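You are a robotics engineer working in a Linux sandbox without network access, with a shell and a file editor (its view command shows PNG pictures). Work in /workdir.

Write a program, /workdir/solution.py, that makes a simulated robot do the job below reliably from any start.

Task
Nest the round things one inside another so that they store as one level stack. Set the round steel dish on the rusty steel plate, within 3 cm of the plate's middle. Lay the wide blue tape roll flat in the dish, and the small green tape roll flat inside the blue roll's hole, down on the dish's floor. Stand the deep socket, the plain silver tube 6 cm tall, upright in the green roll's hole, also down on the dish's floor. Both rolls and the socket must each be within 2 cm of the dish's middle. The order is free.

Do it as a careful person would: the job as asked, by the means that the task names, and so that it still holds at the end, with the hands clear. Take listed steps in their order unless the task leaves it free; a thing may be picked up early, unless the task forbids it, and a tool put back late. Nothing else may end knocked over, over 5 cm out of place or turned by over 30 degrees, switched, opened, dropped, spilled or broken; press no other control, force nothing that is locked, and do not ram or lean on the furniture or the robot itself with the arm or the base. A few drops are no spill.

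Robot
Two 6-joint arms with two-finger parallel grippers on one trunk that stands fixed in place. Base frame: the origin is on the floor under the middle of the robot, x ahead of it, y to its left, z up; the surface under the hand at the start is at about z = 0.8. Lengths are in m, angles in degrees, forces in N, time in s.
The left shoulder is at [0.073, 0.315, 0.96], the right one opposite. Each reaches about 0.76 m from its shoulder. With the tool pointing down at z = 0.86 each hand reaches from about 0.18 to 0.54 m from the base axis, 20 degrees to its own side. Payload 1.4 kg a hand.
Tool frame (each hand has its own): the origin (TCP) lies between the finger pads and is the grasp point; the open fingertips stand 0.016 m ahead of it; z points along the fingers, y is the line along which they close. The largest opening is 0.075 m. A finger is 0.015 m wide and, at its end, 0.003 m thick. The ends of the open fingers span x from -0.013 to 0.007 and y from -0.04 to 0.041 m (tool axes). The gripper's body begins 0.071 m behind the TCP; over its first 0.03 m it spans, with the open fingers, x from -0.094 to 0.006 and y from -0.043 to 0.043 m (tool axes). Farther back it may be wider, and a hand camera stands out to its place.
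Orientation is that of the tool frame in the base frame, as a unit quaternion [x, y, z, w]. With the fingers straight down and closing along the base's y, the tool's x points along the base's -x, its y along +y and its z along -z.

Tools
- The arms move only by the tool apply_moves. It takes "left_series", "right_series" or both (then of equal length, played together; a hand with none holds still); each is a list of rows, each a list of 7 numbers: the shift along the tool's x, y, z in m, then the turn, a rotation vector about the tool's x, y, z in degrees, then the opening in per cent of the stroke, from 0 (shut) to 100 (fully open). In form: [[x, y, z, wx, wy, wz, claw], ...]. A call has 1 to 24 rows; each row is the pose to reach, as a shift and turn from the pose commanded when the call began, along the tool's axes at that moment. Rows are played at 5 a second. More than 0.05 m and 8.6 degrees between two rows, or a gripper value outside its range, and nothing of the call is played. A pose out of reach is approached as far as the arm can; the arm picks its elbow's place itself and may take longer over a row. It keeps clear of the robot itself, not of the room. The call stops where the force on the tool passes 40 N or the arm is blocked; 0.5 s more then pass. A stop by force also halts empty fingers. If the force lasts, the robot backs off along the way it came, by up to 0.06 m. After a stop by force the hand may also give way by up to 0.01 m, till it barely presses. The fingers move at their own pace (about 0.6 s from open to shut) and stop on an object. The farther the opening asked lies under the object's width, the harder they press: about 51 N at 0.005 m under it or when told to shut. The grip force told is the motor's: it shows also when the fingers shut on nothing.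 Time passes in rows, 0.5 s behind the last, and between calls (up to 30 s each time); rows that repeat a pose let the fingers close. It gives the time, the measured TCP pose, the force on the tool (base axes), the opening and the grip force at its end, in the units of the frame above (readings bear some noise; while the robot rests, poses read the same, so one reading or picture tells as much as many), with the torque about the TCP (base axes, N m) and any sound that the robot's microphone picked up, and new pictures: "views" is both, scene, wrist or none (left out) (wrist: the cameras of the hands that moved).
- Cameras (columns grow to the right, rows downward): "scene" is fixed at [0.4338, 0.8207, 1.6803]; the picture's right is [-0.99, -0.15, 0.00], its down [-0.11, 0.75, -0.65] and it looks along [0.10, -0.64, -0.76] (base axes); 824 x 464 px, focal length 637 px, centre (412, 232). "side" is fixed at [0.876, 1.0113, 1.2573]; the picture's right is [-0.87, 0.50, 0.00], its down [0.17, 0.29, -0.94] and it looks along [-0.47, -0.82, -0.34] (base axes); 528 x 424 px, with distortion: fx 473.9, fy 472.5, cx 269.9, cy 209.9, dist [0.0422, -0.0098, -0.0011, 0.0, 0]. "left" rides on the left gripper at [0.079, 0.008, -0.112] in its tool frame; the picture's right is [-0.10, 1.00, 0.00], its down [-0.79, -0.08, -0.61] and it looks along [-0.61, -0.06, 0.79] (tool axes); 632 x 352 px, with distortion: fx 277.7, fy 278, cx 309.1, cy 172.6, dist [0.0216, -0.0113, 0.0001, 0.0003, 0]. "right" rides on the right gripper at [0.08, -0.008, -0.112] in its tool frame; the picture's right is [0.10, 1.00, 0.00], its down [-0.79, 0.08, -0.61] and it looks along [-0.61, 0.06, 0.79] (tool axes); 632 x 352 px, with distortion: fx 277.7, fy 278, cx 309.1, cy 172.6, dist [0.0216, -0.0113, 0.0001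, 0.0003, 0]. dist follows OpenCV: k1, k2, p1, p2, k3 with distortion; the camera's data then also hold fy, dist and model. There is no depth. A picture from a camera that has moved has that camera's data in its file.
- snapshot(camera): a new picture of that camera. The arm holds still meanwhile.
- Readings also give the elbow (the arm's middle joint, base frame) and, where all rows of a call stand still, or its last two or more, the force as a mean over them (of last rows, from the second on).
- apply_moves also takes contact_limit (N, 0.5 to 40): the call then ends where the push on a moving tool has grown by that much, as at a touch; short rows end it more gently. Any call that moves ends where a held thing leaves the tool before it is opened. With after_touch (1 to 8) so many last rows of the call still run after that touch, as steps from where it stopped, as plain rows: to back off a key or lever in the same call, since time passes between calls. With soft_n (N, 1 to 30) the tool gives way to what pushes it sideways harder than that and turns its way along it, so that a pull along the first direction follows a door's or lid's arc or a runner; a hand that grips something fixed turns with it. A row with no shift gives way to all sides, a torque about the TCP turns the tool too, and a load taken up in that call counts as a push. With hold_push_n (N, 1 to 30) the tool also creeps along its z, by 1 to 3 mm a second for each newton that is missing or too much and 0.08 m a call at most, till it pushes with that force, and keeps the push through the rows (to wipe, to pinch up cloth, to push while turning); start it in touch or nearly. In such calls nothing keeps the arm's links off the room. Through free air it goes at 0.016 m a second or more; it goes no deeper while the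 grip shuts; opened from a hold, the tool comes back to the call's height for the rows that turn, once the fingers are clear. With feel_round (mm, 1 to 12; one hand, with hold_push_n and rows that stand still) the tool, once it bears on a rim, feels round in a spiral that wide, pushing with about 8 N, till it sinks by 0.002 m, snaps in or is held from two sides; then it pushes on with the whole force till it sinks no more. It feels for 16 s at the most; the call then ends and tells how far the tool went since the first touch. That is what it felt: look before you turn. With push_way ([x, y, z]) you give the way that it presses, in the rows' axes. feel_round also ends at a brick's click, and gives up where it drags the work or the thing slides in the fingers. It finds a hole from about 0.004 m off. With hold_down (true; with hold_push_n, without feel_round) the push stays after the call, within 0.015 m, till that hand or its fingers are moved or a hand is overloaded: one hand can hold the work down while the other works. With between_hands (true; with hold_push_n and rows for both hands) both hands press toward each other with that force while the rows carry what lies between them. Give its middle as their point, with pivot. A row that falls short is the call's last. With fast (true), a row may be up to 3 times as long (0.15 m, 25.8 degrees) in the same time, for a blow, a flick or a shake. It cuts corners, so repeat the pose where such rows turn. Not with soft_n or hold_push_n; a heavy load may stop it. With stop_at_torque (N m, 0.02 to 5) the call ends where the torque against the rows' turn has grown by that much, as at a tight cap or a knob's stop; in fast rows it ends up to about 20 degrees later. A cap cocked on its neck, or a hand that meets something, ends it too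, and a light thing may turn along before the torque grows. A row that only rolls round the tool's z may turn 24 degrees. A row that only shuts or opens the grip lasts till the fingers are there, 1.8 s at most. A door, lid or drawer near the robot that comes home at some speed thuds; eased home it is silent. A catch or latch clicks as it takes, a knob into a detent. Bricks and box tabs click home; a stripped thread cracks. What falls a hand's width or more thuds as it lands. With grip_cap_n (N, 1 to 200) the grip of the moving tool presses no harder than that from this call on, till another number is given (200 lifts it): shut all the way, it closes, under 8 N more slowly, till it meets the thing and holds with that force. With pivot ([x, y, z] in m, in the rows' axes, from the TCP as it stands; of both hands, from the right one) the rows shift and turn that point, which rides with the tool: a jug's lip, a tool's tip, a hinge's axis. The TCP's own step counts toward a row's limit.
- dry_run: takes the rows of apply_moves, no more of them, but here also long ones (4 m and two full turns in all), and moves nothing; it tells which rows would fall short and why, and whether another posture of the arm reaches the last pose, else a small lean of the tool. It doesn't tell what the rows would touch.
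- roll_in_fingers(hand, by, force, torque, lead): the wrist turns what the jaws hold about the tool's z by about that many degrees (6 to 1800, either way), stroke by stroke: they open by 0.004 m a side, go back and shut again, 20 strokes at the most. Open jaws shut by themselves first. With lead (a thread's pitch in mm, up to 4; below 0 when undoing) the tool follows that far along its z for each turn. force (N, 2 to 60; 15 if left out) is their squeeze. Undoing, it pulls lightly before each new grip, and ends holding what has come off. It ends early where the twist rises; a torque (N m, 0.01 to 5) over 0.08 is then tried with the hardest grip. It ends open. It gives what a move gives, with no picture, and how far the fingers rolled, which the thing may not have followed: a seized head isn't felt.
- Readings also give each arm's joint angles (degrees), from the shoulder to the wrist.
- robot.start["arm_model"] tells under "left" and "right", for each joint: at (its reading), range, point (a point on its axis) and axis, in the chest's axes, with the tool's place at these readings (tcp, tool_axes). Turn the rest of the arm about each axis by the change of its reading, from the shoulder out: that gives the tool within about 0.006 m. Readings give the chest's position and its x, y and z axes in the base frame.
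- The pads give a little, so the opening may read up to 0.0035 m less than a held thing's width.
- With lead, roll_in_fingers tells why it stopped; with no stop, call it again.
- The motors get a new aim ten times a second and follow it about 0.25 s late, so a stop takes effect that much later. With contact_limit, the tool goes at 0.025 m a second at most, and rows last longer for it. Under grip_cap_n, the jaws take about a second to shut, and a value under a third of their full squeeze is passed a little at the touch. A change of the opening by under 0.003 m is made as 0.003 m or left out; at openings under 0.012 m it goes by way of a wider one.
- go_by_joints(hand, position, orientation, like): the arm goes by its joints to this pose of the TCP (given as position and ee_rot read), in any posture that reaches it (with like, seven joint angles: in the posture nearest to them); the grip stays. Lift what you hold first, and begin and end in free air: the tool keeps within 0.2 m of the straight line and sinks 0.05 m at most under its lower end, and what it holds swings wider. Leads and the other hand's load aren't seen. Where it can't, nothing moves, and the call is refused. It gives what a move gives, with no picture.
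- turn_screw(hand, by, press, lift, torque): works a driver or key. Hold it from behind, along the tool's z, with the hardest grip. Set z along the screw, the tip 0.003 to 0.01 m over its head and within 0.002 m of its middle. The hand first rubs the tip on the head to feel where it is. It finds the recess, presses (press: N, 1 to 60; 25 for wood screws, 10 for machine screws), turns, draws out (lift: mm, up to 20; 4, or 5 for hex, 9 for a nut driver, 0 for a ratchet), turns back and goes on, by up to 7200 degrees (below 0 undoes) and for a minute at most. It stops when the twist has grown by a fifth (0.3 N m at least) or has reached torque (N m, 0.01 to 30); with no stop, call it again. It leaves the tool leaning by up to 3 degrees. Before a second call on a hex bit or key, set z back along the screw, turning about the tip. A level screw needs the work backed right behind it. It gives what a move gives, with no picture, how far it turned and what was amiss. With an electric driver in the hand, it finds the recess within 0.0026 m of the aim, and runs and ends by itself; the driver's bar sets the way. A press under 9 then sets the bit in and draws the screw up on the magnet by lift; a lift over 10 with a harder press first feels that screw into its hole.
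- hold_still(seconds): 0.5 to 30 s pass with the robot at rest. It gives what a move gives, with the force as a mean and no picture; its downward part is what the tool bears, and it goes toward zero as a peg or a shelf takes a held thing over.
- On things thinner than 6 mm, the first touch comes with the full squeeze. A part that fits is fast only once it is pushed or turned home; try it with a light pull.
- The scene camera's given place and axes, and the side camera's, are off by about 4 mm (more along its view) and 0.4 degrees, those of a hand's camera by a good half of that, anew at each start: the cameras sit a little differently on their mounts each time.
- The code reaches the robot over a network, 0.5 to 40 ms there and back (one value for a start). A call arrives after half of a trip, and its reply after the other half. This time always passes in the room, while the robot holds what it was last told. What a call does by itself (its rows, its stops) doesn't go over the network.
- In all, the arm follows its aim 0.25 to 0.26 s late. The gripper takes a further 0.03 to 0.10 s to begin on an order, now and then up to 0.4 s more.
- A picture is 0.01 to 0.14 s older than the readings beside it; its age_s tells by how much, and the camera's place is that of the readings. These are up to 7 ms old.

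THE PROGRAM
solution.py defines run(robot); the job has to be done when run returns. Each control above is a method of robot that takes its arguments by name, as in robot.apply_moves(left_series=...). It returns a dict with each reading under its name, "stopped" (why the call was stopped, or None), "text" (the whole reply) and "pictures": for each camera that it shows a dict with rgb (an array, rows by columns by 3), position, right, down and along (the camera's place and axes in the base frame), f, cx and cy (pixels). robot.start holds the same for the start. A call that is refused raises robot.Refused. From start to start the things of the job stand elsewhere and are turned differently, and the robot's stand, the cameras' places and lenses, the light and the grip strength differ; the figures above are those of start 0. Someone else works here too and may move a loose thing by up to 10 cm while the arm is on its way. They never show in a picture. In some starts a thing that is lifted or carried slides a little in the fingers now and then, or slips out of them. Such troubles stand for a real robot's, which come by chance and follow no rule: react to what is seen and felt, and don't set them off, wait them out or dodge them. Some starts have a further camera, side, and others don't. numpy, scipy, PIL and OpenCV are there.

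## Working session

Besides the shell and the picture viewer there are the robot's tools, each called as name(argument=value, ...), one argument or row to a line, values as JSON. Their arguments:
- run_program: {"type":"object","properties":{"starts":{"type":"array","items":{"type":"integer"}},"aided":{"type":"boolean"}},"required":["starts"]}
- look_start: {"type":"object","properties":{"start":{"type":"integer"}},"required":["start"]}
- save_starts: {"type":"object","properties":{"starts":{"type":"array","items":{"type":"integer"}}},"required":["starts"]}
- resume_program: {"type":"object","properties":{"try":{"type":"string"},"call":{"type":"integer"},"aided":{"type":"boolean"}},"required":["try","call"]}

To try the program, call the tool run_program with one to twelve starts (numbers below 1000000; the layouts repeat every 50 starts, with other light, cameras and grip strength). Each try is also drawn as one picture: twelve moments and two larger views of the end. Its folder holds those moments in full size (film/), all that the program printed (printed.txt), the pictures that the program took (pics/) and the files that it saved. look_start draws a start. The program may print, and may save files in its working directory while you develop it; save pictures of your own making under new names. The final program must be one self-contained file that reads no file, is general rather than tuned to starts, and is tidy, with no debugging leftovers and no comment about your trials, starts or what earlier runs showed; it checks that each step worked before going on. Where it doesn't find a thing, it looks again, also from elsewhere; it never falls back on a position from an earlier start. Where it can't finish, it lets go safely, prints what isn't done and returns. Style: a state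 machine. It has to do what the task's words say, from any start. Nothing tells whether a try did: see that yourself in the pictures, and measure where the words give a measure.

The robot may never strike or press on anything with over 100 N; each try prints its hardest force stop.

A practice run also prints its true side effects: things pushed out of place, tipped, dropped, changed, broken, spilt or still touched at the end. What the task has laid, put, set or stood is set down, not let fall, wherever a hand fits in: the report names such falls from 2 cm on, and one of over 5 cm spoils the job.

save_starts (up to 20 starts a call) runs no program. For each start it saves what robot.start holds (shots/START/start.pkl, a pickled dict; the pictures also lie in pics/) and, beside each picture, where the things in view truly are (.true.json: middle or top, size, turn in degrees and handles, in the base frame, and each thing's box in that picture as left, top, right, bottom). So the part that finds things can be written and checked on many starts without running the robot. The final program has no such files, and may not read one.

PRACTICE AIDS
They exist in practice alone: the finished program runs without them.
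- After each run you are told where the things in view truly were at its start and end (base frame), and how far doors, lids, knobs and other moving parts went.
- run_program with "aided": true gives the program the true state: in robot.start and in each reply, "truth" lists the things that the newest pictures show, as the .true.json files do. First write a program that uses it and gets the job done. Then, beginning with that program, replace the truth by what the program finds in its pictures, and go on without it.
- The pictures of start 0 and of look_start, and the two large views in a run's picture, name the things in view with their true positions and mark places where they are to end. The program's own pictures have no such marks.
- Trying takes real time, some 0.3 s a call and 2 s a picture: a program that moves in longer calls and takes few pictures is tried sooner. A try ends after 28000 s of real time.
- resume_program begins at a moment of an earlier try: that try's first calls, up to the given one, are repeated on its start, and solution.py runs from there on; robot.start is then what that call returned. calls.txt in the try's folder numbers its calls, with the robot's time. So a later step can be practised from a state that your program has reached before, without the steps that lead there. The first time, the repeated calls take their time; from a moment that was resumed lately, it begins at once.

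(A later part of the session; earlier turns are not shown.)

```bash
cd /workdir && wc -l src/*.py && cat src/a_geo.py src/c_arm.py
```

```text
  276 src/a_geo.py
  361 src/b_vision.py
  272 src/c_arm.py
   81 src/d_plan.py
  245 src/e_scene.py
  528 src/f_job.py
 1763 total
"""Nests a steel dish, two tape rolls and a deep socket on a rusty plate.

Each hand first calibrates its pose readings against the grain of the table.
A state machine then takes one thing at a time through find, grasp, place and
check, in the order dish, green roll, blue roll, socket. Things are measured by
fitting their outlines to the pictures, on the table as well as in the fingers.

Poses are 4 x 4 matrices in the base frame, lengths are in metres and angles in
degrees. The origin of a thing is the middle of its underside.
"""
import itertools
from dataclasses import dataclass, replace
from enum import Enum, auto

import cv2
import numpy as np
from scipy.spatial.transform import Rotation

TABLE = 0.8
UP = np.array([0.0, 0.0, 1.0])


# ---------------------------------------------------------------- poses

def shift(x, y=None, z=None):
    offset = np.asarray(x) if y is None else np.stack(np.broadcast_arrays(x, y, z), -1)
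    pose = np.tile(np.eye(4), offset.shape[:-1] + (1, 1))
    pose[..., :3, 3] = offset
    return pose


def turn(axis, degrees):
    c, s = np.cos(np.radians(degrees)), np.sin(np.radians(degrees))
    i, j = {"x": (1, 2), "y": (2, 0), "z": (0, 1)}[axis]
    pose = np.tile(np.eye(4), np.shape(degrees) + (1, 1))
    pose[..., i, i], pose[..., i, j], pose[..., j, i], pose[..., j, j] = c, -s, s, c
    return pose


def inverse(pose):
    return np.linalg.inv(pose)


def carry(pose, points):
    """Points moved by a pose, or by each pose of a stack."""
    offset = pose[:3, 3] if pose.ndim == 2 else pose[..., None, :3, 3]
    return np.asarray(points) @ np.swapaxes(pose[..., :3, :3], -1, -2) + offset


def nudge(step, about=np.zeros(3)):
    """The motion by step (a shift and a rotation vector) about a point."""
    pose = shift(about + step[:3])
    pose[:3, :3] = Rotation.from_rotvec(step[3:], degrees=True).as_matrix()
    return pose @ shift(-about)


def difference(pose, origin):
    """The step that takes origin to pose, in base axes."""
    rotation = Rotation.from_matrix(pose[:3, :3] @ origin[:3, :3].T)
    return np.r_[pose[:3, 3] - origin[:3, 3], rotation.as_rotvec(degrees=True)]


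def raised(pose, height):
    return shift(0, 0, height) @ pose


def aimed(heading, tilt, roll=0.0):
    """A tool's orientation: fingers down, then tilted forward along the heading."""
    return turn("z", heading) @ turn("y", 180 - tilt) @ turn("z", roll)


def slope(pose):
    return np.degrees(np.arccos(min(1.0, abs(pose[2, 2]))))


def fallen(pose):
    return slope(pose) > 60


def apart(a, b):
    return np.linalg.norm(a[:2, 3] - b[:2, 3])


def unit(vectors):
    return vectors / (np.linalg.norm(vectors, axis=-1, keepdims=True) + 1e-12)


def grid(*axes):
    """All combinations of some values, as one flat array for each axis."""
    return [axis.ravel() for axis in np.meshgrid(*axes)]


# ---------------------------------------------------------------- shapes

@dataclass
class Edge:
    """Points on an outline, with its direction and the way out of the thing."""
    points: np.ndarray
    along: np.ndarray
    outward: np.ndarray
    channel: str
    weight: float    # low for an edge that is often not to be seen


def circle(radius, z, channel, count, sense=1, keep=None, weight=1.0):
    angles = np.linspace(0, 2 * np.pi, count, endpoint=False)
    radial = np.c_[np.cos(angles), np.sin(angles), np.zeros(count)]
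    if keep:
        radial = radial[keep(radial)]
    return Edge(radial * radius + z * UP, np.cross(UP, radial), sense * radial, channel, weight)


def line(start, end, outward, channel, count, weight=1.0):
    start, end = np.asarray(start, float), np.asarray(end, float)
    points = start + np.linspace(0.06, 0.94, count)[:, None] * (end - start)
    return Edge(points, np.tile(unit(end - start), (count, 1)), np.tile(outward, (count, 1)), channel, weight)


def clip_rays(points, eye, axis, low, high):
    """The span of each ray from a point (0) to the eye (1) that lies in a slab."""
    run = eye[axis] - points[..., axis]
    run = np.where(np.abs(run) < 1e-9, 1e-9, run)
    a, b = (low - points[..., axis]) / run, (high - points[..., axis]) / run
    return np.maximum(np.minimum(a, b), 0), np.minimum(np.maximum(a, b), 1)


@dataclass(frozen=True)
class Round:
    """An upright tube."""
    name: str
    outer: float
    inner: float
    height: float

    @property
    def reach(self):
        return self.outer + 0.02

    def distance(self, points):
        gaps = np.stack([np.hypot(points[..., 0], points[..., 1]) - self.outer,
                         np.abs(points[..., 2] - self.height / 2) - self.height / 2])
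        return np.linalg.norm(np.maximum(gaps, 0), axis=0) + np.minimum(gaps.max(0), 0)

    def hides(self, points, eye, grow):
        first, last = clip_rays(points, eye, 2, -grow, self.height + grow)
        start, run = points[..., :2], eye[:2] - points[..., :2]
        nearest = np.clip(-(start * run).sum(-1) / ((run * run).sum(-1) + 1e-12), first, last)
        least, *ends = (np.linalg.norm(start + t[..., None] * run, axis=-1) for t in (nearest, first, last))
        return (first < last) & (least < self.outer + grow) & (np.maximum(*ends) > self.inner - grow)

    def skin(self):
        return np.vstack([circle(self.outer, z, "", 16).points for z in (0, self.height)])


@dataclass(frozen=True)
class Roll(Round):
    core: float
    colour: str

    def outline(self, eye):
        face = self.height if eye[2] > self.height / 2 else 0.0
        return [circle(self.core, face, self.colour, 56, sense=-1),
                circle(self.outer, face, self.colour, 72, keep=lambda n: n @ eye < self.outer),
                circle(self.outer, self.height - face, self.colour, 36, keep=lambda n: n @ eye > 1.1 * self.outer)]


@dataclass(frozen=True)
class Dish(Round):
    floor: float
    floor_radius: float

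    def hides(self, points, eye, grow):
        base = Round("", (self.outer + self.floor_radius) / 2, -1.0, self.floor - 0.004)
        return super().hides(points, eye, grow) | base.hides(points, eye, grow)

    def outline(self, eye):
        return [circle(self.outer - 0.0006, self.height, "any", 96),
                circle(self.floor_radius, self.floor, "any", 48, weight=0.3)]


class Socket(Round):
    """Its flanks mirror what lies behind them; its bright top round the dark bore is what shows best."""

    def outline(self, eye):
        edges = [circle(self.outer - 0.0005, self.height, "any", 32), circle(self.outer, 0.0, "any", 24, weight=0.5)]
        if eye[2] - self.height > 0.3 * np.linalg.norm(eye[:2]):
            edges.append(circle(self.inner, self.height, "dark", 32))
        spread = np.arccos(min(1.0, self.outer / np.linalg.norm(eye[:2])))
        for angle in np.arctan2(eye[1], eye[0]) + np.array([-spread, spread]):
            radial = np.array([np.cos(angle), np.sin(angle), 0])
            edges.append(line(radial * self.outer, radial * self.outer + self.height * UP, radial, "any", 20, 0.3))
        return edges


@dataclass(frozen=True)
class Block:
    name: str
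    length: float
    width: float
    height: float

    @property
    def reach(self):
        return np.hypot(self.length, self.width) / 2

    def bounds(self):
        return np.array([[-self.length, -self.width, 0], [self.length, self.width, 2 * self.height]]) / 2

    def distance(self, points):
        low, high = self.bounds()
        gaps = np.maximum(low - points, points - high)
        return np.linalg.norm(np.maximum(gaps, 0), axis=-1) + np.minimum(gaps.max(-1), 0)

    def hides(self, points, eye, grow):
        low, high = self.bounds()
        spans = np.array([clip_rays(points, eye, k, low[k] - grow, high[k] + grow) for k in range(3)])
        return spans[:, 0].max(0) < spans[:, 1].min(0)

    def outline(self, eye):
        corners = np.array([[1, 1, 0], [-1, 1, 0], [-1, -1, 0], [1, -1, 0]]) * (self.bounds()[1] - 0.0006)
        edges = []
        for a, b in zip(corners, np.roll(corners, -1, axis=0)):
            outward = unit(a + b)
            level = 0 if (eye - a) @ outward > 0 else self.height
            edges.append(line(a + level * UP, b + level * UP, outward, "any", 28))
        return edges


PLATE = Block("rusty plate", 0.17, 0.11, 0.012)
DISH = Dish("steel dish", 0.075, 0.072, 0.042, floor=0.014, floor_radius=0.063)
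BLUE = Roll("blue roll", 0.056, 0.038, 0.025, core=0.041, colour="blue")
GREEN = Roll("green roll", 0.031, 0.0175, 0.019, core=0.0205, colour="green")
SOCKET = Socket("socket", 0.0125, 0.009, 0.06)
CARTON = Block("cardboard box", 0.38, 0.315, 0.21)
CLUTTER = Block("tall things in the box", 0.25, 0.315, 0.36)
PLANK = Block("plank", 0.21, 0.9, 0.04)
BENCH = Block("bench", 1.0, 3.0, TABLE)
STAND = Block("robot's stand", 0.4, 1.0, 0.93)
PAIL = Round("red pail", 0.155, 0.0, 0.37)

TOPPLE = turn("y", 90) @ shift(0, 0, -SOCKET.height / 2)    # the socket on its side, from its middle
END_OVER_END = shift(0, 0, SOCKET.height) @ turn("x", 180)


class Fingers:
    """The gripper's fingers at an opening, in the tool frame."""
    height = 0.0

    def __init__(self, width):
        self.width = width

    def edges(self, side):
        """The outer and the inner edge of a finger as its camera sees them, tip first."""
        thickness = np.array([0.0034, 0.0053, 0.0073, 0.0127, 0.0236])
        outer = np.c_[[0.0057] * 5, side * (self.width / 2 + thickness), [0.0132, 0.0027, -0.0093, -0.0233, -0.0493]]
        inner = np.c_[[-0.0076, -0.0145, -0.0256, -0.0394], [side * (self.width / 2 + 0.0005)] * 4,
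                      [0.0137, 0.0067, -0.0093, -0.0313]]
        return outer, inner

    def outline(self, eye):
        return [line(a, b, [0, side * sense, 0], "dark", 10) for side in (-1, 1)
                for edge, sense in zip(self.edges(side), (1, -1)) for a, b in zip(edge, edge[1:])]

    def hides(self, points, eye, grow):
        return np.zeros(len(points), bool)

    def balls(self):
        """Rows of x, y, z and a radius that stand for the whole hand, with a margin where it is bulky."""
        rows = [(0.089, 0, -0.12, 0.022), (0.05, 0, -0.122, 0.016), (-0.044, 0, -0.12, 0.04), (-0.044, 0, -0.167, 0.045)]
        rows += [(-0.085, y, z, 0.03) for y in (-0.035, 0, 0.035) for z in (-0.09, -0.115)]
        for side in (-1, 1):
            outer, inner = self.edges(side)
            rows += [(0.006, side * (self.width / 2 + 0.003), 0.016, 0)]
            rows += [(*point, 0) for point in np.vstack([outer, inner])]
            rows += [(x, side * (self.width / 2 + 0.024), -0.068, 0.02) for x in (-0.008, -0.044, -0.08)]
        return np.array(rows)


# ---------------------------------------------------------------- the arms

LOWEST = np.array([-148, -88, 2, -88, 2, -118])
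HIGHEST = np.array([173, 118, 175, 88, 178, 118])
HOME = np.array([0, 26.8, 93.2, 59.7, 90, 0])            # the posture in which the tool's place reads true
FRICTION = np.array([20, 68, 45, 25, 22, 22]) / 100      # by which each joint trails its aim
DROOP = np.array([0, 0.3, 0, 0.5, 0, 0])                 # of each joint, with its link held out level
PLAY = 0.12                                              # of each joint, from one move to the next
ERROR_SPREAD = np.array([0.35, 0.25, 0.25, 2.5, 2, 2.5] + [0.001] * 3 + [0.25] * 3)
STROKE = 0.075
CAMERA = np.array([0.08, 0.0, -0.112])
UPPER_ARM = Round("upper arm", 0.043, 0.0, 0.314)


class Setback(Exception):
    """A step that did not go as planned."""


class Linkage:
    """The kinematics of one arm and the errors of its readings. All of it works on stacks."""

    def __init__(self, side):
        self.sign = 1 if side == "right" else -1
        self.base = np.array([0.06, -0.3 * self.sign, 0.96])
        self.mount = np.eye(4)    # the fingers' place as the camera sees it
        self.assume(np.zeros(12))

    def assume(self, errors):
        """Takes on the joints' offsets and the shift and turn of the hand."""
        self.bias, self.wrist = errors[:6], nudge(errors[6:])
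        self.origin = shift(self.forward(HOME)[:3, 3] - self.forward(HOME + self.offsets(HOME))[:3, 3])

    def offsets(self, joints):
        return self.bias + DROOP * np.sin(np.radians(np.cumsum(joints * [0, 1, 1, 1, 0, 0], -1)))

    def frames(self, joints):
        q = np.moveaxis(joints, -1, 0)
        return list(itertools.accumulate([
            shift(self.base) @ turn("z", self.sign * q[0]),
            shift(0.02, 0, 0) @ turn("y", q[1]),
            shift(0, 0, 0.264) @ turn("y", q[2]),
            shift(-0.06, 0, 0.245) @ turn("y", q[3]),
            shift(0, 0, 0.0738) @ turn("x", self.sign * (q[4] - 90)),
            turn("z", self.sign * q[5]) @ shift(0.0438, 0, 0.1667)], np.matmul))

    def forward(self, joints):
        return self.frames(joints)[-1]

    def backward(self, poses):
        """The joints at which poses are read; the elbow is straight where they are out of reach."""
        x, y, z = np.moveaxis((poses @ shift(-0.0438, 0, -0.1667))[..., :3, 3] - self.base, -1, 0)
        heading = np.arctan2(y, x)
        axes = turn("z", -np.degrees(heading)) @ poses
        pitch = np.arctan2(axes[..., 0, 2], axes[..., 2, 2]) % (2 * np.pi)
        yaw = np.arcsin(np.clip(-axes[..., 1, 2], -1, 1))
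        roll = np.arctan2(axes[..., 1, 0], axes[..., 1, 1])
        out, up = np.hypot(x, y) - 0.02 - 0.0738 * np.sin(pitch), z - 0.0738 * np.cos(pitch)
        upper, lower = 0.264, np.hypot(0.245, 0.06)
        bend = np.arccos(np.clip((out ** 2 + up ** 2 - upper ** 2 - lower ** 2) / (2 * upper * lower), -1, 1))
        shoulder = np.arctan2(out, up) - np.arctan2(lower * np.sin(bend), upper + lower * np.cos(bend))
        elbow = bend + np.arctan2(0.06, 0.245)
        return np.degrees(np.stack([self.sign * heading, shoulder, elbow, pitch - shoulder - elbow,
                                    np.pi / 2 + self.sign * yaw, self.sign * roll], -1))

    def tool_at(self, joints):
        return self.origin @ self.forward(joints + self.offsets(joints)) @ self.wrist

    def joints_for(self, tools):
        joints = self.backward(inverse(self.origin) @ tools @ inverse(self.wrist))
        return joints - self.offsets(joints)

    def correction(self, joints, play=0.0):
        """The motion that takes the camera from where it is read to where it is."""
        return self.tool_at(joints + play) @ inverse(self.forward(joints) @ self.mount)

    def heading(self, point):
        return np.degrees(np.arctan2(point[1] - self.base[1], point[0] - self.base[0]))

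    @staticmethod
    def strain(joints):
        """The cost of a posture: infinite at the joints' limits and with the elbow straight."""
        room = np.minimum(np.minimum(joints - LOWEST, HIGHEST - joints).min(-1), (joints[..., 2] - 18) / 2)
        cost = ((joints[..., 4] - 90) / 35) ** 2 + (joints[..., 5] / 80) ** 2 + 12 / np.maximum(room, 1)
        return np.where(room > 3, cost, np.inf)

    def calibrate(self, postures, eyes, matches):
        """Finds the errors with which all views agree on the places of marks on the bench."""
        which = np.vstack([np.tile(key, (len(pairs), 1)) for key, pairs in matches.items()])
        rays = np.vstack(list(matches.values())) - eyes[which]
        spread = 0.003 * np.linalg.norm(rays, axis=-1).mean(1, keepdims=True)
        undo = inverse(self.correction(postures))

        def gaps(state):
            self.assume(state[:12] * ERROR_SPREAD)
            moves = self.correction(postures, PLAY * state[12:].reshape(-1, 6)) @ undo
            eye = carry(moves, eyes[:, None])[which, 0]
            ray = (moves[which, :3, :3] @ rays[..., None])[..., 0]
            spots = eye + ray * (TABLE - eye[..., 2:]) / ray[..., 2:]
            return ((spots[:, 0, :2] - spots[:, 1, :2]) / spread).ravel()

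        state = np.zeros(12 + postures.size)
        for scale in (60, 20, 8, 4, 3):
            offsets = gaps(state)
            slopes = np.array([(offsets - gaps(state + delta)) * 1e3 for delta in 1e-3 * np.eye(len(state))]).T
            state += refine(slopes, offsets, state, (scale, scale))
        self.assume(state[:12] * ERROR_SPREAD)


class Arm(Linkage):
    """An arm on the robot. It leads each joint by its friction and learns the sag under a load."""

    def __init__(self, robot, side):
        super().__init__(side)
        self.robot, self.side = robot, side
        self.read(robot.start)
        self.aim = self.joints
        self.sag = np.zeros(6)
        self.opening = self.width
        self.load = None    # the held shape and its pose in the tool frame

    def read(self, reply):
        self.width = reply[self.side + "_width"]
        joints = np.delete(np.array(reply[self.side + "_joint angles"], float), 2)
        places = self.forward(joints + np.vstack([np.zeros(6), 0.1 * np.eye(6)]))[:, :3, 3]
        slopes = (places[1:] - places[0]).T / 0.1
        miss = reply[self.side + "_position"] - places[0]
        self.joints = joints + slopes.T @ np.linalg.solve(slopes @ slopes.T + 1e-6 * np.eye(3), miss)

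    @property
    def tool(self):
        return self.tool_at(self.joints)

    def held(self):
        return [(self.load[0], self.tool @ self.load[1])] if self.load else []

    def picture(self):
        return self.robot.snapshot(camera=self.side)["pictures"][self.side]

    def view(self, picture=None, joints=None):
        """The corrected view of the hand's camera: a new one, or that of an earlier picture."""
        if picture is None:
            picture, joints = self.picture(), self.joints
        view = View(picture, self.correction(joints))
        view.mask_hand(self.tool_at(joints), self.width)
        return view

    def find_fingers(self, pictures):
        """Measures where the fingers stand before the camera, from pictures with different backgrounds."""
        mean = np.mean([picture["rgb"] for picture in pictures], axis=0)
        view = View(dict(pictures[-1], rgb=mean), inverse(self.forward(self.joints)))
        found = fit(Fingers(self.width), np.eye(4), [view], [], np.diag([0.002] * 3 + [0.2] * 3), (16, 12, 8, 5, 3, 2))
        if found.share > 0.5:
            self.mount = found.pose

    def gaps(self, joints, solids, opening=None):
        """The gap from the hand to the upper arm, and from the hand, its load and the forearm to each solid."""
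        def gap(shape, pose, centres, radii):
            return (shape.distance(carry(inverse(pose), centres)) - radii).min(-1)

        balls = Fingers(self.opening if opening is None else opening).balls()
        if self.load:
            balls = np.vstack([balls, np.pad(carry(self.load[1], self.load[0].skin()), ((0, 0), (0, 1)))])
        _, shoulder, elbow, wrist, yoke, _ = self.frames(joints)
        hand = carry(self.tool_at(joints), balls[:, :3]), balls[:, 3]
        motor = carry(yoke, [[-0.062, 0, -0.008]])
        forearm = np.concatenate([np.linspace(elbow[..., :3, 3], wrist[..., :3, 3], 5, axis=-2), motor], -2), 0.055
        return np.array([gap(UPPER_ARM, shoulder @ shift(0, 0, -0.05), *hand),
                         *(np.minimum(gap(*solid, *hand), gap(*solid, *forearm)) for solid in solids)])

    def clearance(self, joints, solids, opening=None):
        return self.gaps(joints, solids, opening).min(0)

    def play(self, aims):
        moves = inverse(self.forward(self.aim)) @ self.forward(np.array(aims))
        turns = Rotation.from_matrix(moves[:, :3, :3]).as_rotvec(degrees=True)
        rows = np.c_[moves[:, :3, 3], turns, np.full(len(moves), np.clip(100 * self.opening / STROKE, 0, 100))]
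        reply = self.robot.apply_moves(**{self.side + "_series": rows.tolist()})
        self.read(reply)
        self.aim = aims[-1]
        if reply["stopped"]:
            self.aim = self.joints
            raise Setback(f"the {self.side} arm stopped: {reply['stopped']}")

    def anchor(self):
        """Gives the arm an absolute aim where it stands, so that the relative rows start from a known pose."""
        pose = self.forward(self.joints)
        reply = self.robot.go_by_joints(hand=self.side, position=pose[:3, 3].tolist(),
                                        orientation=Rotation.from_matrix(pose[:3, :3]).as_quat().tolist(),
                                        like=np.insert(self.joints, 2, 0).tolist())
        self.aim, self.sag = self.joints, np.zeros(6)
        self.read(reply)

    def grip(self, opening):
        self.opening = opening
        self.play([self.aim] * 3)

    def relax(self):
        """Aims at where the arm stands, so that it does not spring when the fingers open."""
        self.sag = np.zeros(6)
        self.play([(self.aim + self.joints) / 2, self.joints, self.joints])

    def follow(self, postures, step=0.03, free=True):
        """Goes through postures, easing in and out. In free air it learns the sag from where it ends."""
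        corners = np.vstack([self.joints, postures])
        path = np.vstack([np.linspace(a, b, 8, endpoint=False) for a, b in zip(corners, corners[1:])] + [corners[-1]])
        places = self.forward(path)[:, :3, 3]
        turned = np.diff(np.c_[path[:, 0], path[:, 1:4].sum(1), path[:, 4:]], axis=0)
        strides = np.maximum(np.linalg.norm(np.diff(places, axis=0), axis=1), np.abs(np.diff(path[:, 2])) / 300)
        rows = np.r_[0, np.cumsum(np.maximum(strides / step, np.linalg.norm(turned, axis=1) / 5) + 1e-9)]
        calls = int(np.ceil(1.5 * rows[-1] / 22))
        for call in range(calls):
            time = np.linspace(0, 1, int(np.ceil(1.5 * rows[-1] / calls)) + 2)[1:]
            marks = (call + time * time * (3 - 2 * time)) * rows[-1] / calls
            goals = np.array([np.interp(marks, rows, column) for column in path.T]).T
            aims, last, way, lead = [], self.joints, np.zeros(6), self.aim - self.joints
            for goal in [*goals, goals[-1]]:
                moving = np.abs(goal - last) > np.where(way == np.sign(goal - last), 0, 0.15)
                way, last = np.where(moving, np.sign(goal - last), way), np.where(moving, goal, last)
                earlier, lead = lead, np.where(way != 0, self.sag + FRICTION * way, lead)
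                aims.append(last + (earlier + lead) / 2)
            self.play(aims)
            if np.abs(last - self.joints).max() > 7:
                self.anchor()
                raise Setback(f"the {self.side} arm is held back")
            if free:
                miss = (way != 0) * (last - self.joints)
                scatter = np.clip(miss, -0.6, 0.6)
                self.sag = np.clip(self.sag + 0.25 * scatter + 0.7 * (miss - scatter), -3, 3)

    def miss(self, tool, weights=(1, 1, 1)):
        return np.linalg.norm((self.tool[:3, 3] - tool[:3, 3]) * weights)

    def glide(self, tool, step=0.012, free=True):
        """Takes the tool along a straight line."""
        start = self.tool
        way = difference(tool, start)
        postures = self.joints_for(np.array([nudge(way * part, start[:3, 3]) @ start for part in (0.25, 0.5, 0.75, 1)]))
        self.follow(np.clip(postures, LOWEST + [1, 1, 15, 1, 1, 1], HIGHEST - 1), step, free)

    def settle(self, tool, within=0.0015, weights=(1, 1, 0.5)):
        """Repeats a move till it ends near enough. The joints stick and slip, so less is asked each time."""
        miss = np.inf
        for slack in (1, 1, 1.2, 1.5, 1.8, 2.1, 2.4, 2.7):
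            before, miss = miss, self.miss(tool, weights)
            if miss < within * slack:
                return
            if miss > max(0.012, 0.85 * before):
                raise Setback(f"the {self.side} hand is blocked")
            self.glide(tool)

    def travel(self, goal, solids):
        """Goes to a posture by the shortest clear way, lifted and drawn in as need be; tells whether there is one."""
        ends = np.array([self.joints, goal])
        tools = self.tool_at(ends)
        inward = unit((self.base - tools[:, :3, 3]) * [1, 1, 0])
        least = self.gaps(ends, solids)[:, None] - 0.004
        routes = [(0.0, ends)]
        for level, *pulls in itertools.product(tools[:, 2, 3].min() + np.array([0, 0.02, 0.04, 0.07, 0.11, 0.16, 0.22, 0.3]),
                                               *[(0, 0.05, 0.1, 0.17, 0.25)] * 2):
            steps = inward * np.array(pulls)[:, None] + np.maximum(level - tools[:, 2:3, 3], 0) * UP
            vias = np.clip(self.joints_for(shift(steps) @ tools), LOWEST + 4, HIGHEST - 4)
            if (vias[:, 2] > 22).all() and (np.abs(vias[:, 0] - ends[:, 0]) < 25).all():
                routes.append((np.linalg.norm(steps * [1, 1, 2], axis=1).sum() + 0.01, np.vstack([ends[0], vias, goal])))
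        for _, route in sorted(routes, key=lambda entry: entry[0]):
            path = np.vstack([np.linspace(a, b, 2 + int(np.abs(b - a).max() / 1.5)) for a, b in zip(route, route[1:])])
            beyond = np.linalg.norm(self.tool_at(path)[:, None, :3, 3] - tools[:, :3, 3], axis=-1)
            if (self.gaps(path, solids) > np.minimum((least + 0.1 * beyond).min(-1), 0.015)).all():
                self.follow(route[1:], 0.022 if self.load else 0.03)
                return True
        return False
```

```bash
cd /workdir && cat src/f_job.py
```

```text
# ---------------------------------------------------------------- the job

ROUNDS = 10      # of planning for each thing
SETBACKS = 12    # after which the job is given up; a vain search counts as several


class State(Enum):
    SURVEY = auto()
    CHOOSE = auto()
    PLAN = auto()
    DRAG = auto()
    GRASP = auto()
    PLACE = auto()
    SEEK = auto()
    CHECK = auto()
    RECOVER = auto()
    FINISH = auto()
    END = auto()


@dataclass
class Transfer:
    cost: float
    arm: Arm
    grasp: Grasp
    pick: np.ndarray           # the turn about the thing's axis at which it is taken
    spot: np.ndarray = None    # where it is set down for a new grasp, if not in its nest
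    attempts: int = 0          # at setting it down


class Job:
    def __init__(self, robot):
        self.robot = robot
        self.arms = [Arm(robot, side) for side in ("left", "right")]
        self.scene = self.thing = self.transfer = None
        self.surveyed = False
        self.wary = False    # whether the last setback came close to the box
        self.seen_by = {}    # the arm whose camera last measured each thing
        self.nested = set()
        self.rounds = dict.fromkeys(ORDER, 0)
        self.setbacks = 0

    def run(self):
        state = State.SURVEY
        while state is not State.END:
            try:
                state = getattr(self, state.name.lower())()
            except Exception as trouble:    # a setback or a refused call; whatever it is, the hand has to be freed
                print(f"{state.name.lower()}: {trouble}")
                self.setbacks += 1
                overdue = self.setbacks - SETBACKS
                state = State.RECOVER if overdue < 4 else State.FINISH if overdue < 7 else State.END
        left = [shape.name for shape in ORDER if shape not in self.nested]
        print("Not in place: " + ", ".join(left) if left else "All four things are nested on the plate.")

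    # ---- moving

    def go(self, posture, opening=None):
        if opening is not None and not self.arm.load:
            self.arm.opening = opening
        if not self.arm.travel(posture, self.scene.obstacles(self.arm)):
            raise Setback(f"no clear way for the {self.arm.side} arm")

    def park(self, arm):
        self.arm = arm
        if np.abs(arm.joints - PARKED).max() > 5:
            self.go(PARKED)

    def take_up(self, arm):
        """Makes an arm the working one and has the other out of its way."""
        for other in self.arms:
            if other is not arm:
                self.park(other)
        self.arm = arm

    def let_go(self, pose):
        """Opens the fingers and notes where the thing is left."""
        self.arm.load, self.seen_by[self.thing] = None, None
        self.scene.put(self.thing, pose)
        if self.thing is SOCKET:
            self.scene.unpacked = not self.scene.boxed(pose)
        self.arm.grip(self.transfer.grasp.release)

    # ---- looking

    def fixed_views(self):
        return [View(self.robot.snapshot(camera=name)["pictures"][name])
                for name in ("scene", "side") if name in self.robot.start["pictures"]]

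    def visit(self, postures, count):
        """Yields the views from so many of the postures, passing over those to which there is no clear way."""
        arm = self.arm
        if not arm.load:
            arm.opening = STROKE
        reached = (posture for posture in itertools.islice(postures, count + 3)
                   if arm.travel(posture, self.scene.obstacles(arm)))
        for _ in itertools.islice(reached, count):
            yield arm.view()

    def looks(self, point, size, count):
        return self.visit(self.scene.lookouts(self.arm, point, size), count)

    def sight(self, shape, view, near):
        there = self.scene.sight(shape, view, near)
        self.seen_by[shape] = self.arm if there else None
        return there

    def clues(self, shape):
        """Points to look at for a thing, and how often: where it was, where the fixed cameras have it, all over."""
        scene = self.scene
        in_box = [carry(scene.furniture[CARTON], [-0.11, y, CARTON.height + 0.015])
                  for y in (0.11, -0.05) if shape is SOCKET and not scene.unpacked]
        if shape in scene.poses:
            yield scene.top(shape), 2
        elif in_box:
            yield in_box[0], 2
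        if shape is PLATE and DISH in scene.poses and scene.poses[DISH][2, 3] > TABLE + 0.006:
            scene.forget(shape)
            yield scene.poses[DISH][:3, 3], 3
        if not self.arm.load:
            self.park(self.arm)
        for view in self.fixed_views():
            scene.forget(shape)
            if scene.spot(shape, [view]):
                yield scene.top(shape), 2
        on_bench = [np.array([scene.edge + x, y, TABLE + 0.02])
                    for x, y in ((0.15, 0.3), (0.38, 0.3), (0.15, 0.1), (0.15, -0.1), (0.15, -0.3), (0.15, 0.5))]
        for point in on_bench + in_box:
            scene.forget(shape)
            yield point, 1
        scene.forget(shape)

    def locate(self, shape, arm=None):
        """Looks for a thing with a hand's camera till it is found, and has a second look if it is off to a side."""
        for point, count in self.clues(shape):
            self.take_up(arm or self.arms[int(point[1] < -0.08 and point[2] < SHELF)])
            for _ in range(3):
                if not any(self.sight(shape, view, point) for view in self.looks(point, shape.reach, count)):
                    break
                aim, point, count = point, self.scene.top(shape), 2
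                if np.linalg.norm(point - aim) < 0.05:
                    return
        self.setbacks += SETBACKS // 3
        raise Setback(f"the {shape.name} is not to be found")

    def find_bore(self):
        """Looks along the fallen socket to tell its open end from its closed one, and returns its pose."""
        scene, arm, pose = self.scene, self.arm, self.scene.poses[SOCKET]
        middle = carry(pose, SOCKET.height / 2 * UP)
        postures = (posture for posture in scene.lookouts(arm, middle, SOCKET.reach)
                    if 0.52 < abs(facing(pose, carry(arm.tool_at(posture), CAMERA))) < 0.8)
        for view in self.visit(postures, 2):
            if scene.spot_fallen(view, middle):
                ends = [scene.poses[SOCKET], scene.poses[SOCKET] @ END_OVER_END]
                away, toward = sorted(ends, key=lambda end: facing(end, view.eye))
                scene.put(SOCKET, toward if shows_bore(view, toward) else away)
                return scene.poses[SOCKET]
        raise Setback("the ends of the fallen socket are not to be told apart")

    def confirm(self, pose):
        """Measures the thing from close by; tells whether it is still about where the plan has it."""
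        if not self.sight(self.thing, self.arm.view(), pose[:3, 3]):
            return False
        change = difference(self.scene.poses[self.thing], pose)
        return np.linalg.norm(change[:3]) < 0.015 and np.linalg.norm(change[3:]) < 10

    def inspect(self, view):
        """Measures how the thing lies in the fingers; tells whether it is seen there."""
        arm = self.arm
        (thing, pose), = arm.held()
        axes, pad, solids = np.kron(np.eye(2), arm.tool[:3, :3]), carry(arm.tool, PAD), self.scene.standing(thing)
        found = fit(thing, pose, [view], solids, axes * [0.002, 0.001, 0.002, 2, 1.5, 1.5], about=pad)
        if found.share < 0.8 or found.strayed > 3:
            swing = [1.5, 2, 1.5] if thing is SOCKET else [4, 7, 3]
            slid = fit_widely(thing, raised(pose, -0.006), view, solids, axes * [0.006, 0.001, 0.008, *swing], pad)
            found = slid if slid.share > found.share + 0.05 or found.strayed > 3 else found
        seen = found.share > 0.6 and found.shown > 0.2
        if seen:
            arm.load = thing, inverse(arm.tool) @ found.pose
        return seen

    def holding(self):
        """Whether the thing is in the fingers. The dish's wall is too thin for their opening to tell."""
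        arm = self.arm
        return abs(arm.width - self.transfer.grasp.width) < 0.006 and (self.inspect(arm.view()) or self.thing is not DISH)

    def calibrate(self, arm, middle):
        """Looks at the bench from several sides and corrects the arm's readings by its grain."""
        self.take_up(arm)
        scene, pictures, postures = self.scene, [], []
        for view in self.visit(scene.outlooks(arm, middle), 8):
            pictures.append(view.picture)
            postures.append(arm.joints)
        arm.find_fingers(pictures)
        views = [arm.view(*entry) for entry in zip(pictures, postures)]
        grains = [grain(view, scene.standing()) for view in views]
        matches = {(i, j): match(grains[i], grains[j]) for i, j in itertools.combinations(range(len(views)), 2)}
        if sum(len(pairs) > 0 for pairs in matches.values()) < 4:
            raise Setback(f"the {arm.side} hand sees too little of the bench")
        arm.calibrate(np.array(postures), np.array([view.eye for view in views]), matches)
        return [arm.view(*entry) for entry in zip(pictures, postures)]

    # ---- planning

    def neighbours(self, pose):
        """The parts of the stack among which the fingers have to work at a pose."""
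        poses = self.scene.poses
        if DISH in poses and apart(pose, poses[DISH]) < DISH.floor_radius:
            return DISH, PLATE, *self.scene.contents()
        return (PLATE,) if pose[2, 3] > TABLE + 0.008 and not fallen(pose) else ()

    def holds(self, arm, pose):
        """The grasps that an arm can have on the thing at a pose, each with its cost and turn; the best first."""
        scene, thing, near, holds = self.scene, self.thing, self.neighbours(pose), []
        solids = scene.obstacles(arm, thing, *near)
        if thing is DISH and BLUE in near:
            solids.append((replace(BLUE, outer=BLUE.outer - 0.004), scene.poses[BLUE]))
        if not scene.boxed(pose):
            berth = 0.05 if self.wary else 0.01
            solids.append((replace(CARTON, length=CARTON.length + berth, width=CARTON.width + berth), scene.furniture[CARTON]))
        for grasp in rim_grasps(pose) if scene.boxed(pose) else side_grasps() if fallen(pose) else grasps(thing):
            if set(near) - {thing, PLATE}:
                grasp = replace(grasp, opening=grasp.release)
            cost, pick = best_turn(arm, pose, grasp, grasp.exit, solids)
            if np.isfinite(cost):
                holds.append((cost + grasp.cost, grasp, pick))
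        return sorted(holds, key=lambda hold: hold[0])

    def landing(self, arm, goal, grasp):
        """The cost of setting the thing down at a goal with a grasp, and the best turn for that."""
        solids = self.scene.obstacles(arm, self.thing, *self.neighbours(goal))
        return best_turn(arm, raised(goal, 0.003), grasp, HOVER * UP, solids)

    def direct(self, pose):
        """The best transfer of the thing from a pose into its nest."""
        seat = self.scene.seat(self.thing)
        ways = [Transfer(cost + self.landing(arm, seat, grasp)[0], arm, grasp, pick)
                for arm in self.arms for cost, grasp, pick in self.holds(arm, pose)]
        return min((way for way in ways if np.isfinite(way.cost)), key=lambda way: way.cost, default=None)

    def stopovers(self, arm, pose, cost, grasp, pick, lie=np.eye(4)):
        """Transfers to free spots on the bench."""
        for spot, risk in self.scene.free_spots(self.thing):
            more = self.landing(arm, spot @ lie, grasp)[0] + risk + 3 * apart(spot, pose)
            if np.isfinite(more):
                yield Transfer(cost + more, arm, grasp, pick, spot @ lie)

    def staged(self, pose):
        """The best transfer of the thing to a spot from which it can be put into its nest."""
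        ways = [way for arm in self.arms for hold in self.holds(arm, pose)[:None if fallen(pose) else 3]
                for way in self.stopovers(arm, pose, *hold)]
        return next((way for way in sorted(ways, key=lambda way: way.cost)[:40] if self.direct(way.spot)), None)

    def relaid(self, pose):
        """The best transfer of the fallen socket to a spot and heading from which it can be stood up."""
        lies = shift(0, 0, SOCKET.outer) @ turn("z", np.arange(0, 360, 45)) @ TOPPLE
        ways = [way for arm in self.arms for hold in self.holds(arm, pose)[:2] for lie in lies
                for way in self.stopovers(arm, pose, *hold, lie)]
        return next((way for way in sorted(ways, key=lambda way: way.cost)[:60:4] if self.staged(way.spot)), None)

    def as_held(self):
        return replace(self.transfer.grasp, tool=inverse(self.arm.load[1]))

    def goal(self):
        """Where the thing is to go. The blue roll leaves more room on the side of the fingers."""
        if self.transfer.spot is not None:
            return self.transfer.spot
        aside = 0.0025 * unit((self.arm.tool - self.arm.held()[0][1])[:3, 3] * [1, 1, 0])
        return shift(aside * (self.thing is BLUE)) @ self.scene.seat(self.thing)

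    def hooks(self, arm, pose):
        """Tool poses, from the thing's place, in which the shut fingers reach into it; the best first."""
        swing, tilt, roll, inset = grid(range(-30, 31, 10), range(26, 63, 4), range(-90, 91, 15), (0.025, 0.015))
        tips = turn("z", arm.heading(pose[:3, 3]) + swing) @ shift(inset - self.thing.inner, 0, self.thing.height - 0.01)
        hooks = tips @ aimed(0, tilt, roll) @ shift(0.001, 0, -0.016)
        joints = arm.joints_for(shift(pose[:3, 3]) @ hooks)
        costs = arm.strain(joints) + (tilt / 25) ** 2 - 400 * inset
        clear = arm.clearance(joints, self.scene.obstacles(arm, self.thing), 0.0) > 0.004
        return [hooks[k] for k in np.argsort(costs) if clear[k] and np.isfinite(costs[k])][:30]

    def pulls(self, arm, pose):
        """Clear ways along which to draw the thing, each with the cost of the grasp at its end."""
        for length, veer in itertools.product((0.06, 0.1, 0.14, 0.19), (0, -20, 20)):
            way = carry(turn("z", arm.heading(pose[:3, 3]) + veer), [-length, 0, 0])
            path = pose[:3, 3] + np.linspace(0.25, 1, 4)[:, None] * way
            if self.scene.room(path, self.thing).min() > self.thing.outer + 0.01:
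                for cost, _, _ in self.holds(arm, shift(0.8 * way) @ pose)[:1]:
                    yield cost + 20 * length, arm, way

    # ---- the states

    def survey(self):
        left, right = self.arms
        for arm in self.arms:
            arm.anchor()
            if self.scene is None:
                arm.follow([np.r_[arm.joints[0], PARKED[1:]], PARKED])
            else:
                self.park(arm)
        views = self.fixed_views()
        carton = find_carton(views)
        if carton is None:
            raise Setback("the cardboard box is not to be seen")
        self.scene = scene = Scene(self.arms, carton)
        glance = right.picture(), right.joints
        pail = scene.furniture[PAIL] = find_pail([views[0], right.view(*glance)], scene.standing())
        for shape in (BLUE, GREEN, DISH, PLATE):
            scene.spot(shape, views)
        scene.furniture[PAIL] = shift(0.09 * unit((right.base - pail[:3, 3]) * [1, 1, 0])) @ pail
        close = self.calibrate(right, -0.12)
        scene.furniture[PAIL] = find_pail([views[0], right.view(*glance), *close[:2]], scene.standing(PAIL))
        close += self.calibrate(left, 0.2)
        for shape in (BLUE, GREEN, DISH, PLATE):
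            scene.spot(shape, close)
        found = fit(CARTON, carton, close, scene.standing(CARTON), SLIDING, (20, 16, 12, 8, 5, 3))
        if found.share > 0.64:
            scene.furnish(found.pose)
        self.surveyed = True
        return State.CHOOSE

    def choose(self):
        waiting = [shape for shape in ORDER if shape not in self.nested]
        if not waiting or self.setbacks >= SETBACKS or self.rounds[waiting[0]] >= ROUNDS:
            return State.FINISH
        self.thing = waiting[0]
        self.rounds[self.thing] += 1
        return State.PLAN

    def plan(self):
        scene, thing, nest = self.scene, self.thing, NEST[self.thing]
        for shape in (*([] if thing is DISH else [DISH]), nest, thing):
            if not self.seen_by.get(shape) or shape not in scene.poses:
                self.locate(shape)
        if scene.in_nest(thing):
            self.nested.add(thing)
            return State.CHOOSE
        pose = scene.poses[thing]
        if fallen(pose):
            pose = self.find_bore()
            self.transfer = self.staged(pose) or self.relaid(pose)
        else:
            self.transfer = (None if scene.boxed(pose) else self.direct(pose)) or self.staged(pose)
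        if not self.transfer:
            return State.DRAG
        self.take_up(self.transfer.arm)
        if thing is DISH and self.seen_by[nest] is not self.arm:
            self.locate(nest, self.arm)
        if scene.boxed(pose) and self.seen_by[thing] is not self.arm:
            self.locate(thing, self.arm)
        return State.GRASP

    def drag(self):
        """Hooks the shut fingers into a thing that is out of reach and draws it to where it can be grasped."""
        scene, thing = self.scene, self.thing
        pose = scene.poses[thing]
        pulls = [pull for arm in self.arms for pull in self.pulls(arm, pose)] if thing is not SOCKET else []
        for _, arm, way in sorted(pulls, key=lambda pull: pull[0]):
            path = shift(pose[:3, 3] + np.linspace(0, 1, 5)[:, None] * way)
            for hook in self.hooks(arm, pose):
                joints = arm.joints_for(np.concatenate([path, raised(path[[0, -1]], 0.03)]) @ hook)
                if np.isfinite(arm.strain(joints)).all() \
                        and arm.clearance(joints, scene.obstacles(arm, thing), 0.0).min() > 0.003:
                    self.pull(arm, hook, way)
                    return State.CHOOSE
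        raise Setback(f"no grasp fits the {thing.name} where it is")

    def pull(self, arm, hook, way):
        poses, thing = self.scene.poses, self.thing
        self.take_up(arm)
        self.go(arm.joints_for(raised(shift(poses[thing][:3, 3]) @ hook, 0.03)), 0.0)
        if self.confirm(poses[thing]):
            tool = shift(poses[thing][:3, 3]) @ hook
            arm.settle(raised(tool, 0.016))
            arm.glide(tool)
            for part in (0.33, 0.67, 1):
                arm.glide(shift(part * way) @ tool, free=False)
            arm.settle(shift(0.96 * way + 0.035 * UP) @ tool, 0.005, (1, 1, 1))
            self.scene.put(thing, shift(way) @ poses[thing])
            self.seen_by[thing] = None

    def grasp(self):
        scene, thing, arm, grasp = self.scene, self.thing, self.arm, self.transfer.grasp
        hold, pose = self.transfer.pick @ grasp.tool, scene.poses[thing]
        back = edgewise(pose @ hold, grasp.exit)
        self.go(arm.joints_for(shift(back) @ pose @ hold), grasp.opening)
        if not scene.boxed(pose) and not self.confirm(pose):
            return State.CHOOSE
        tool = scene.poses[thing] @ hold
        arm.settle(shift(0.55 * back) @ tool)
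        arm.glide(tool)
        arm.settle(tool)
        if arm.miss(tool) > 0.007:
            raise Setback(f"the fingers do not get round the {thing.name}")
        arm.grip(0.0)
        if abs(arm.width - grasp.width) > 0.006:
            raise Setback(f"the fingers closed to {arm.width} m, not on the {thing.name}")
        scene.forget(thing)
        arm.load = thing, inverse(hold)
        arm.glide(shift(grasp.exit) @ arm.tool)
        arm.settle(shift(grasp.exit) @ tool, 0.006, (1, 1, 1))
        if not self.holding():
            raise Setback(f"the {thing.name} is not in the fingers")
        return State.PLACE

    def place(self):
        scene, thing, arm, transfer = self.scene, self.thing, self.arm, self.transfer
        nest = NEST[thing] if transfer.spot is None else None
        transfer.attempts += 1
        cost, put = self.landing(arm, self.goal(), self.as_held())
        if not np.isfinite(cost):
            raise Setback(f"the {thing.name} cannot be set down as it is held")

        def tool(height):
            return raised(self.goal(), height) @ put @ inverse(arm.load[1])

        self.go(arm.joints_for(tool(HOVER)))
        borne_out = not nest or transfer.attempts > 1
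        for height in (HOVER, 0.03):
            arm.settle(tool(height), 0.003)
            view = arm.view()
            self.inspect(view)
            seen, missed = scene.measure_stack(view) if nest else ((), ())
            borne_out = nest in seen or (borne_out and nest not in missed)
            if nest in missed:
                break
        if not borne_out:
            arm.glide(tool(HOVER))
            return State.SEEK
        if nest and thing is not DISH:
            arm.settle(tool(0.025), 0.0012, (1, 1, 0.3))
        arm.glide(tool(0.006), 0.006)
        if arm.tool[2, 3] < tool(0.012)[2, 3]:
            arm.settle(tool(0.005), 0.002, (1, 1, 0))
        arm.glide(tool(-0.002 if nest else -0.005), 0.004, free=False)
        seen = self.inspect(arm.view())
        (_, pose), = arm.held()
        down = pose[2, 3] < self.goal()[2, 3] + 0.009 and abs(slope(pose) - slope(self.goal())) < 9
        if not down and (nest or (seen and transfer.attempts < 5)):
            raise Setback(f"the {thing.name} does not go down level")
        arm.relax()
        self.let_go(pose)
        above = shift(edgewise(arm.tool, HOVER * UP)) @ arm.tool
        arm.glide(above, 0.008)
        arm.settle(above, 0.012, (1, 1, 1))
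        return State.CHECK

    def seek(self):
        """Looks for the nest with the load in hand. If the stack has been moved, the load has to wait on the bench."""
        base = PLATE if self.thing is DISH else DISH
        before = self.scene.poses[base]
        self.locate(base, self.arm)
        if self.transfer.attempts >= 3 or (base is DISH and apart(before, self.scene.poses[base]) > 0.008):
            self.set_aside()
        return State.PLACE

    def set_aside(self):
        ways = self.stopovers(self.arm, self.arm.tool, 0.0, self.as_held(), self.transfer.pick)
        self.transfer.spot = min(ways, key=lambda way: way.cost, default=self.transfer).spot

    def check(self):
        """Looks at the stack from up to three sides and notes what is well nested."""
        scene = self.scene
        expected, self.nested = self.nested | set(filter(scene.in_nest, ORDER)), set()
        if not expected:
            return State.CHOOSE
        if DISH not in scene.poses:
            self.locate(DISH)
        point = scene.top(DISH)
        for view in self.looks(point, DISH.outer - 0.03, 3):
            if self.sight(DISH, view, point):
                seen, missed = scene.measure_stack(view)
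                doubts = (expected - seen) | (missed & {PLATE})
                if doubts:
                    lost = {shape for shape in (*ORDER, PLATE) if shape in doubts and not scene.sight(shape, view, point)}
                    seen = scene.measure_stack(view)[0] - ({DISH} if PLATE in lost else set())
                self.nested |= {shape for shape in seen & expected if scene.in_nest(shape)}
            if self.nested == expected:
                break
        for shape in expected:
            self.seen_by[shape] = self.arm if shape in self.nested else None
        if DISH not in self.nested:
            self.seen_by[PLATE] = None
        return State.CHOOSE

    def recover(self):
        """Frees the hand, finds out whether it still holds the thing and picks the way on."""
        arm, scene, transfer = self.arm, self.scene, self.transfer
        if not self.surveyed:
            return State.SURVEY if self.setbacks < 3 else State.FINISH
        self.wary = arm.clearance(arm.joints, [(CARTON, scene.furniture[CARTON])]) < 0.015 and not arm.load
        arm.grip(arm.opening if arm.load or arm.opening > 0 else arm.width + 0.008)
        if arm.load and not self.holding():
            (_, pose), = arm.held()
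            self.let_go(shift(*pose[:2, 3], SHELF if scene.boxed(raised(pose, -0.08)) else TABLE))
        if arm.clearance(arm.joints, scene.obstacles(arm)) < 0.012:
            arm.glide(raised(arm.tool, HOVER))
        arm.anchor()
        self.seen_by.clear()
        if not arm.load:
            return State.CHECK
        if transfer.attempts >= 2 or self.setbacks >= SETBACKS or NEST[self.thing] not in scene.poses:
            self.set_aside()
        return State.PLACE

    def unload(self):
        """Lowers the load onto whatever is under it and lets go."""
        arm = self.arm
        for _ in range(6):
            skin = carry(arm.held()[0][1], self.thing.skin())
            gap = min(skin[:, 2].min() - TABLE, self.scene.room(skin, self.thing).min())
            arm.glide(raised(arm.tool, -max(gap, 0)), free=False)
        arm.relax()
        self.let_go(arm.held()[0][1])
        arm.glide(raised(arm.tool, HOVER))

    def finish(self):
        if self.arm.load:
            self.unload()
        for arm in self.arms if self.scene else ():
            self.park(arm)
        return State.END


def run(robot):
    Job(robot).run()
```

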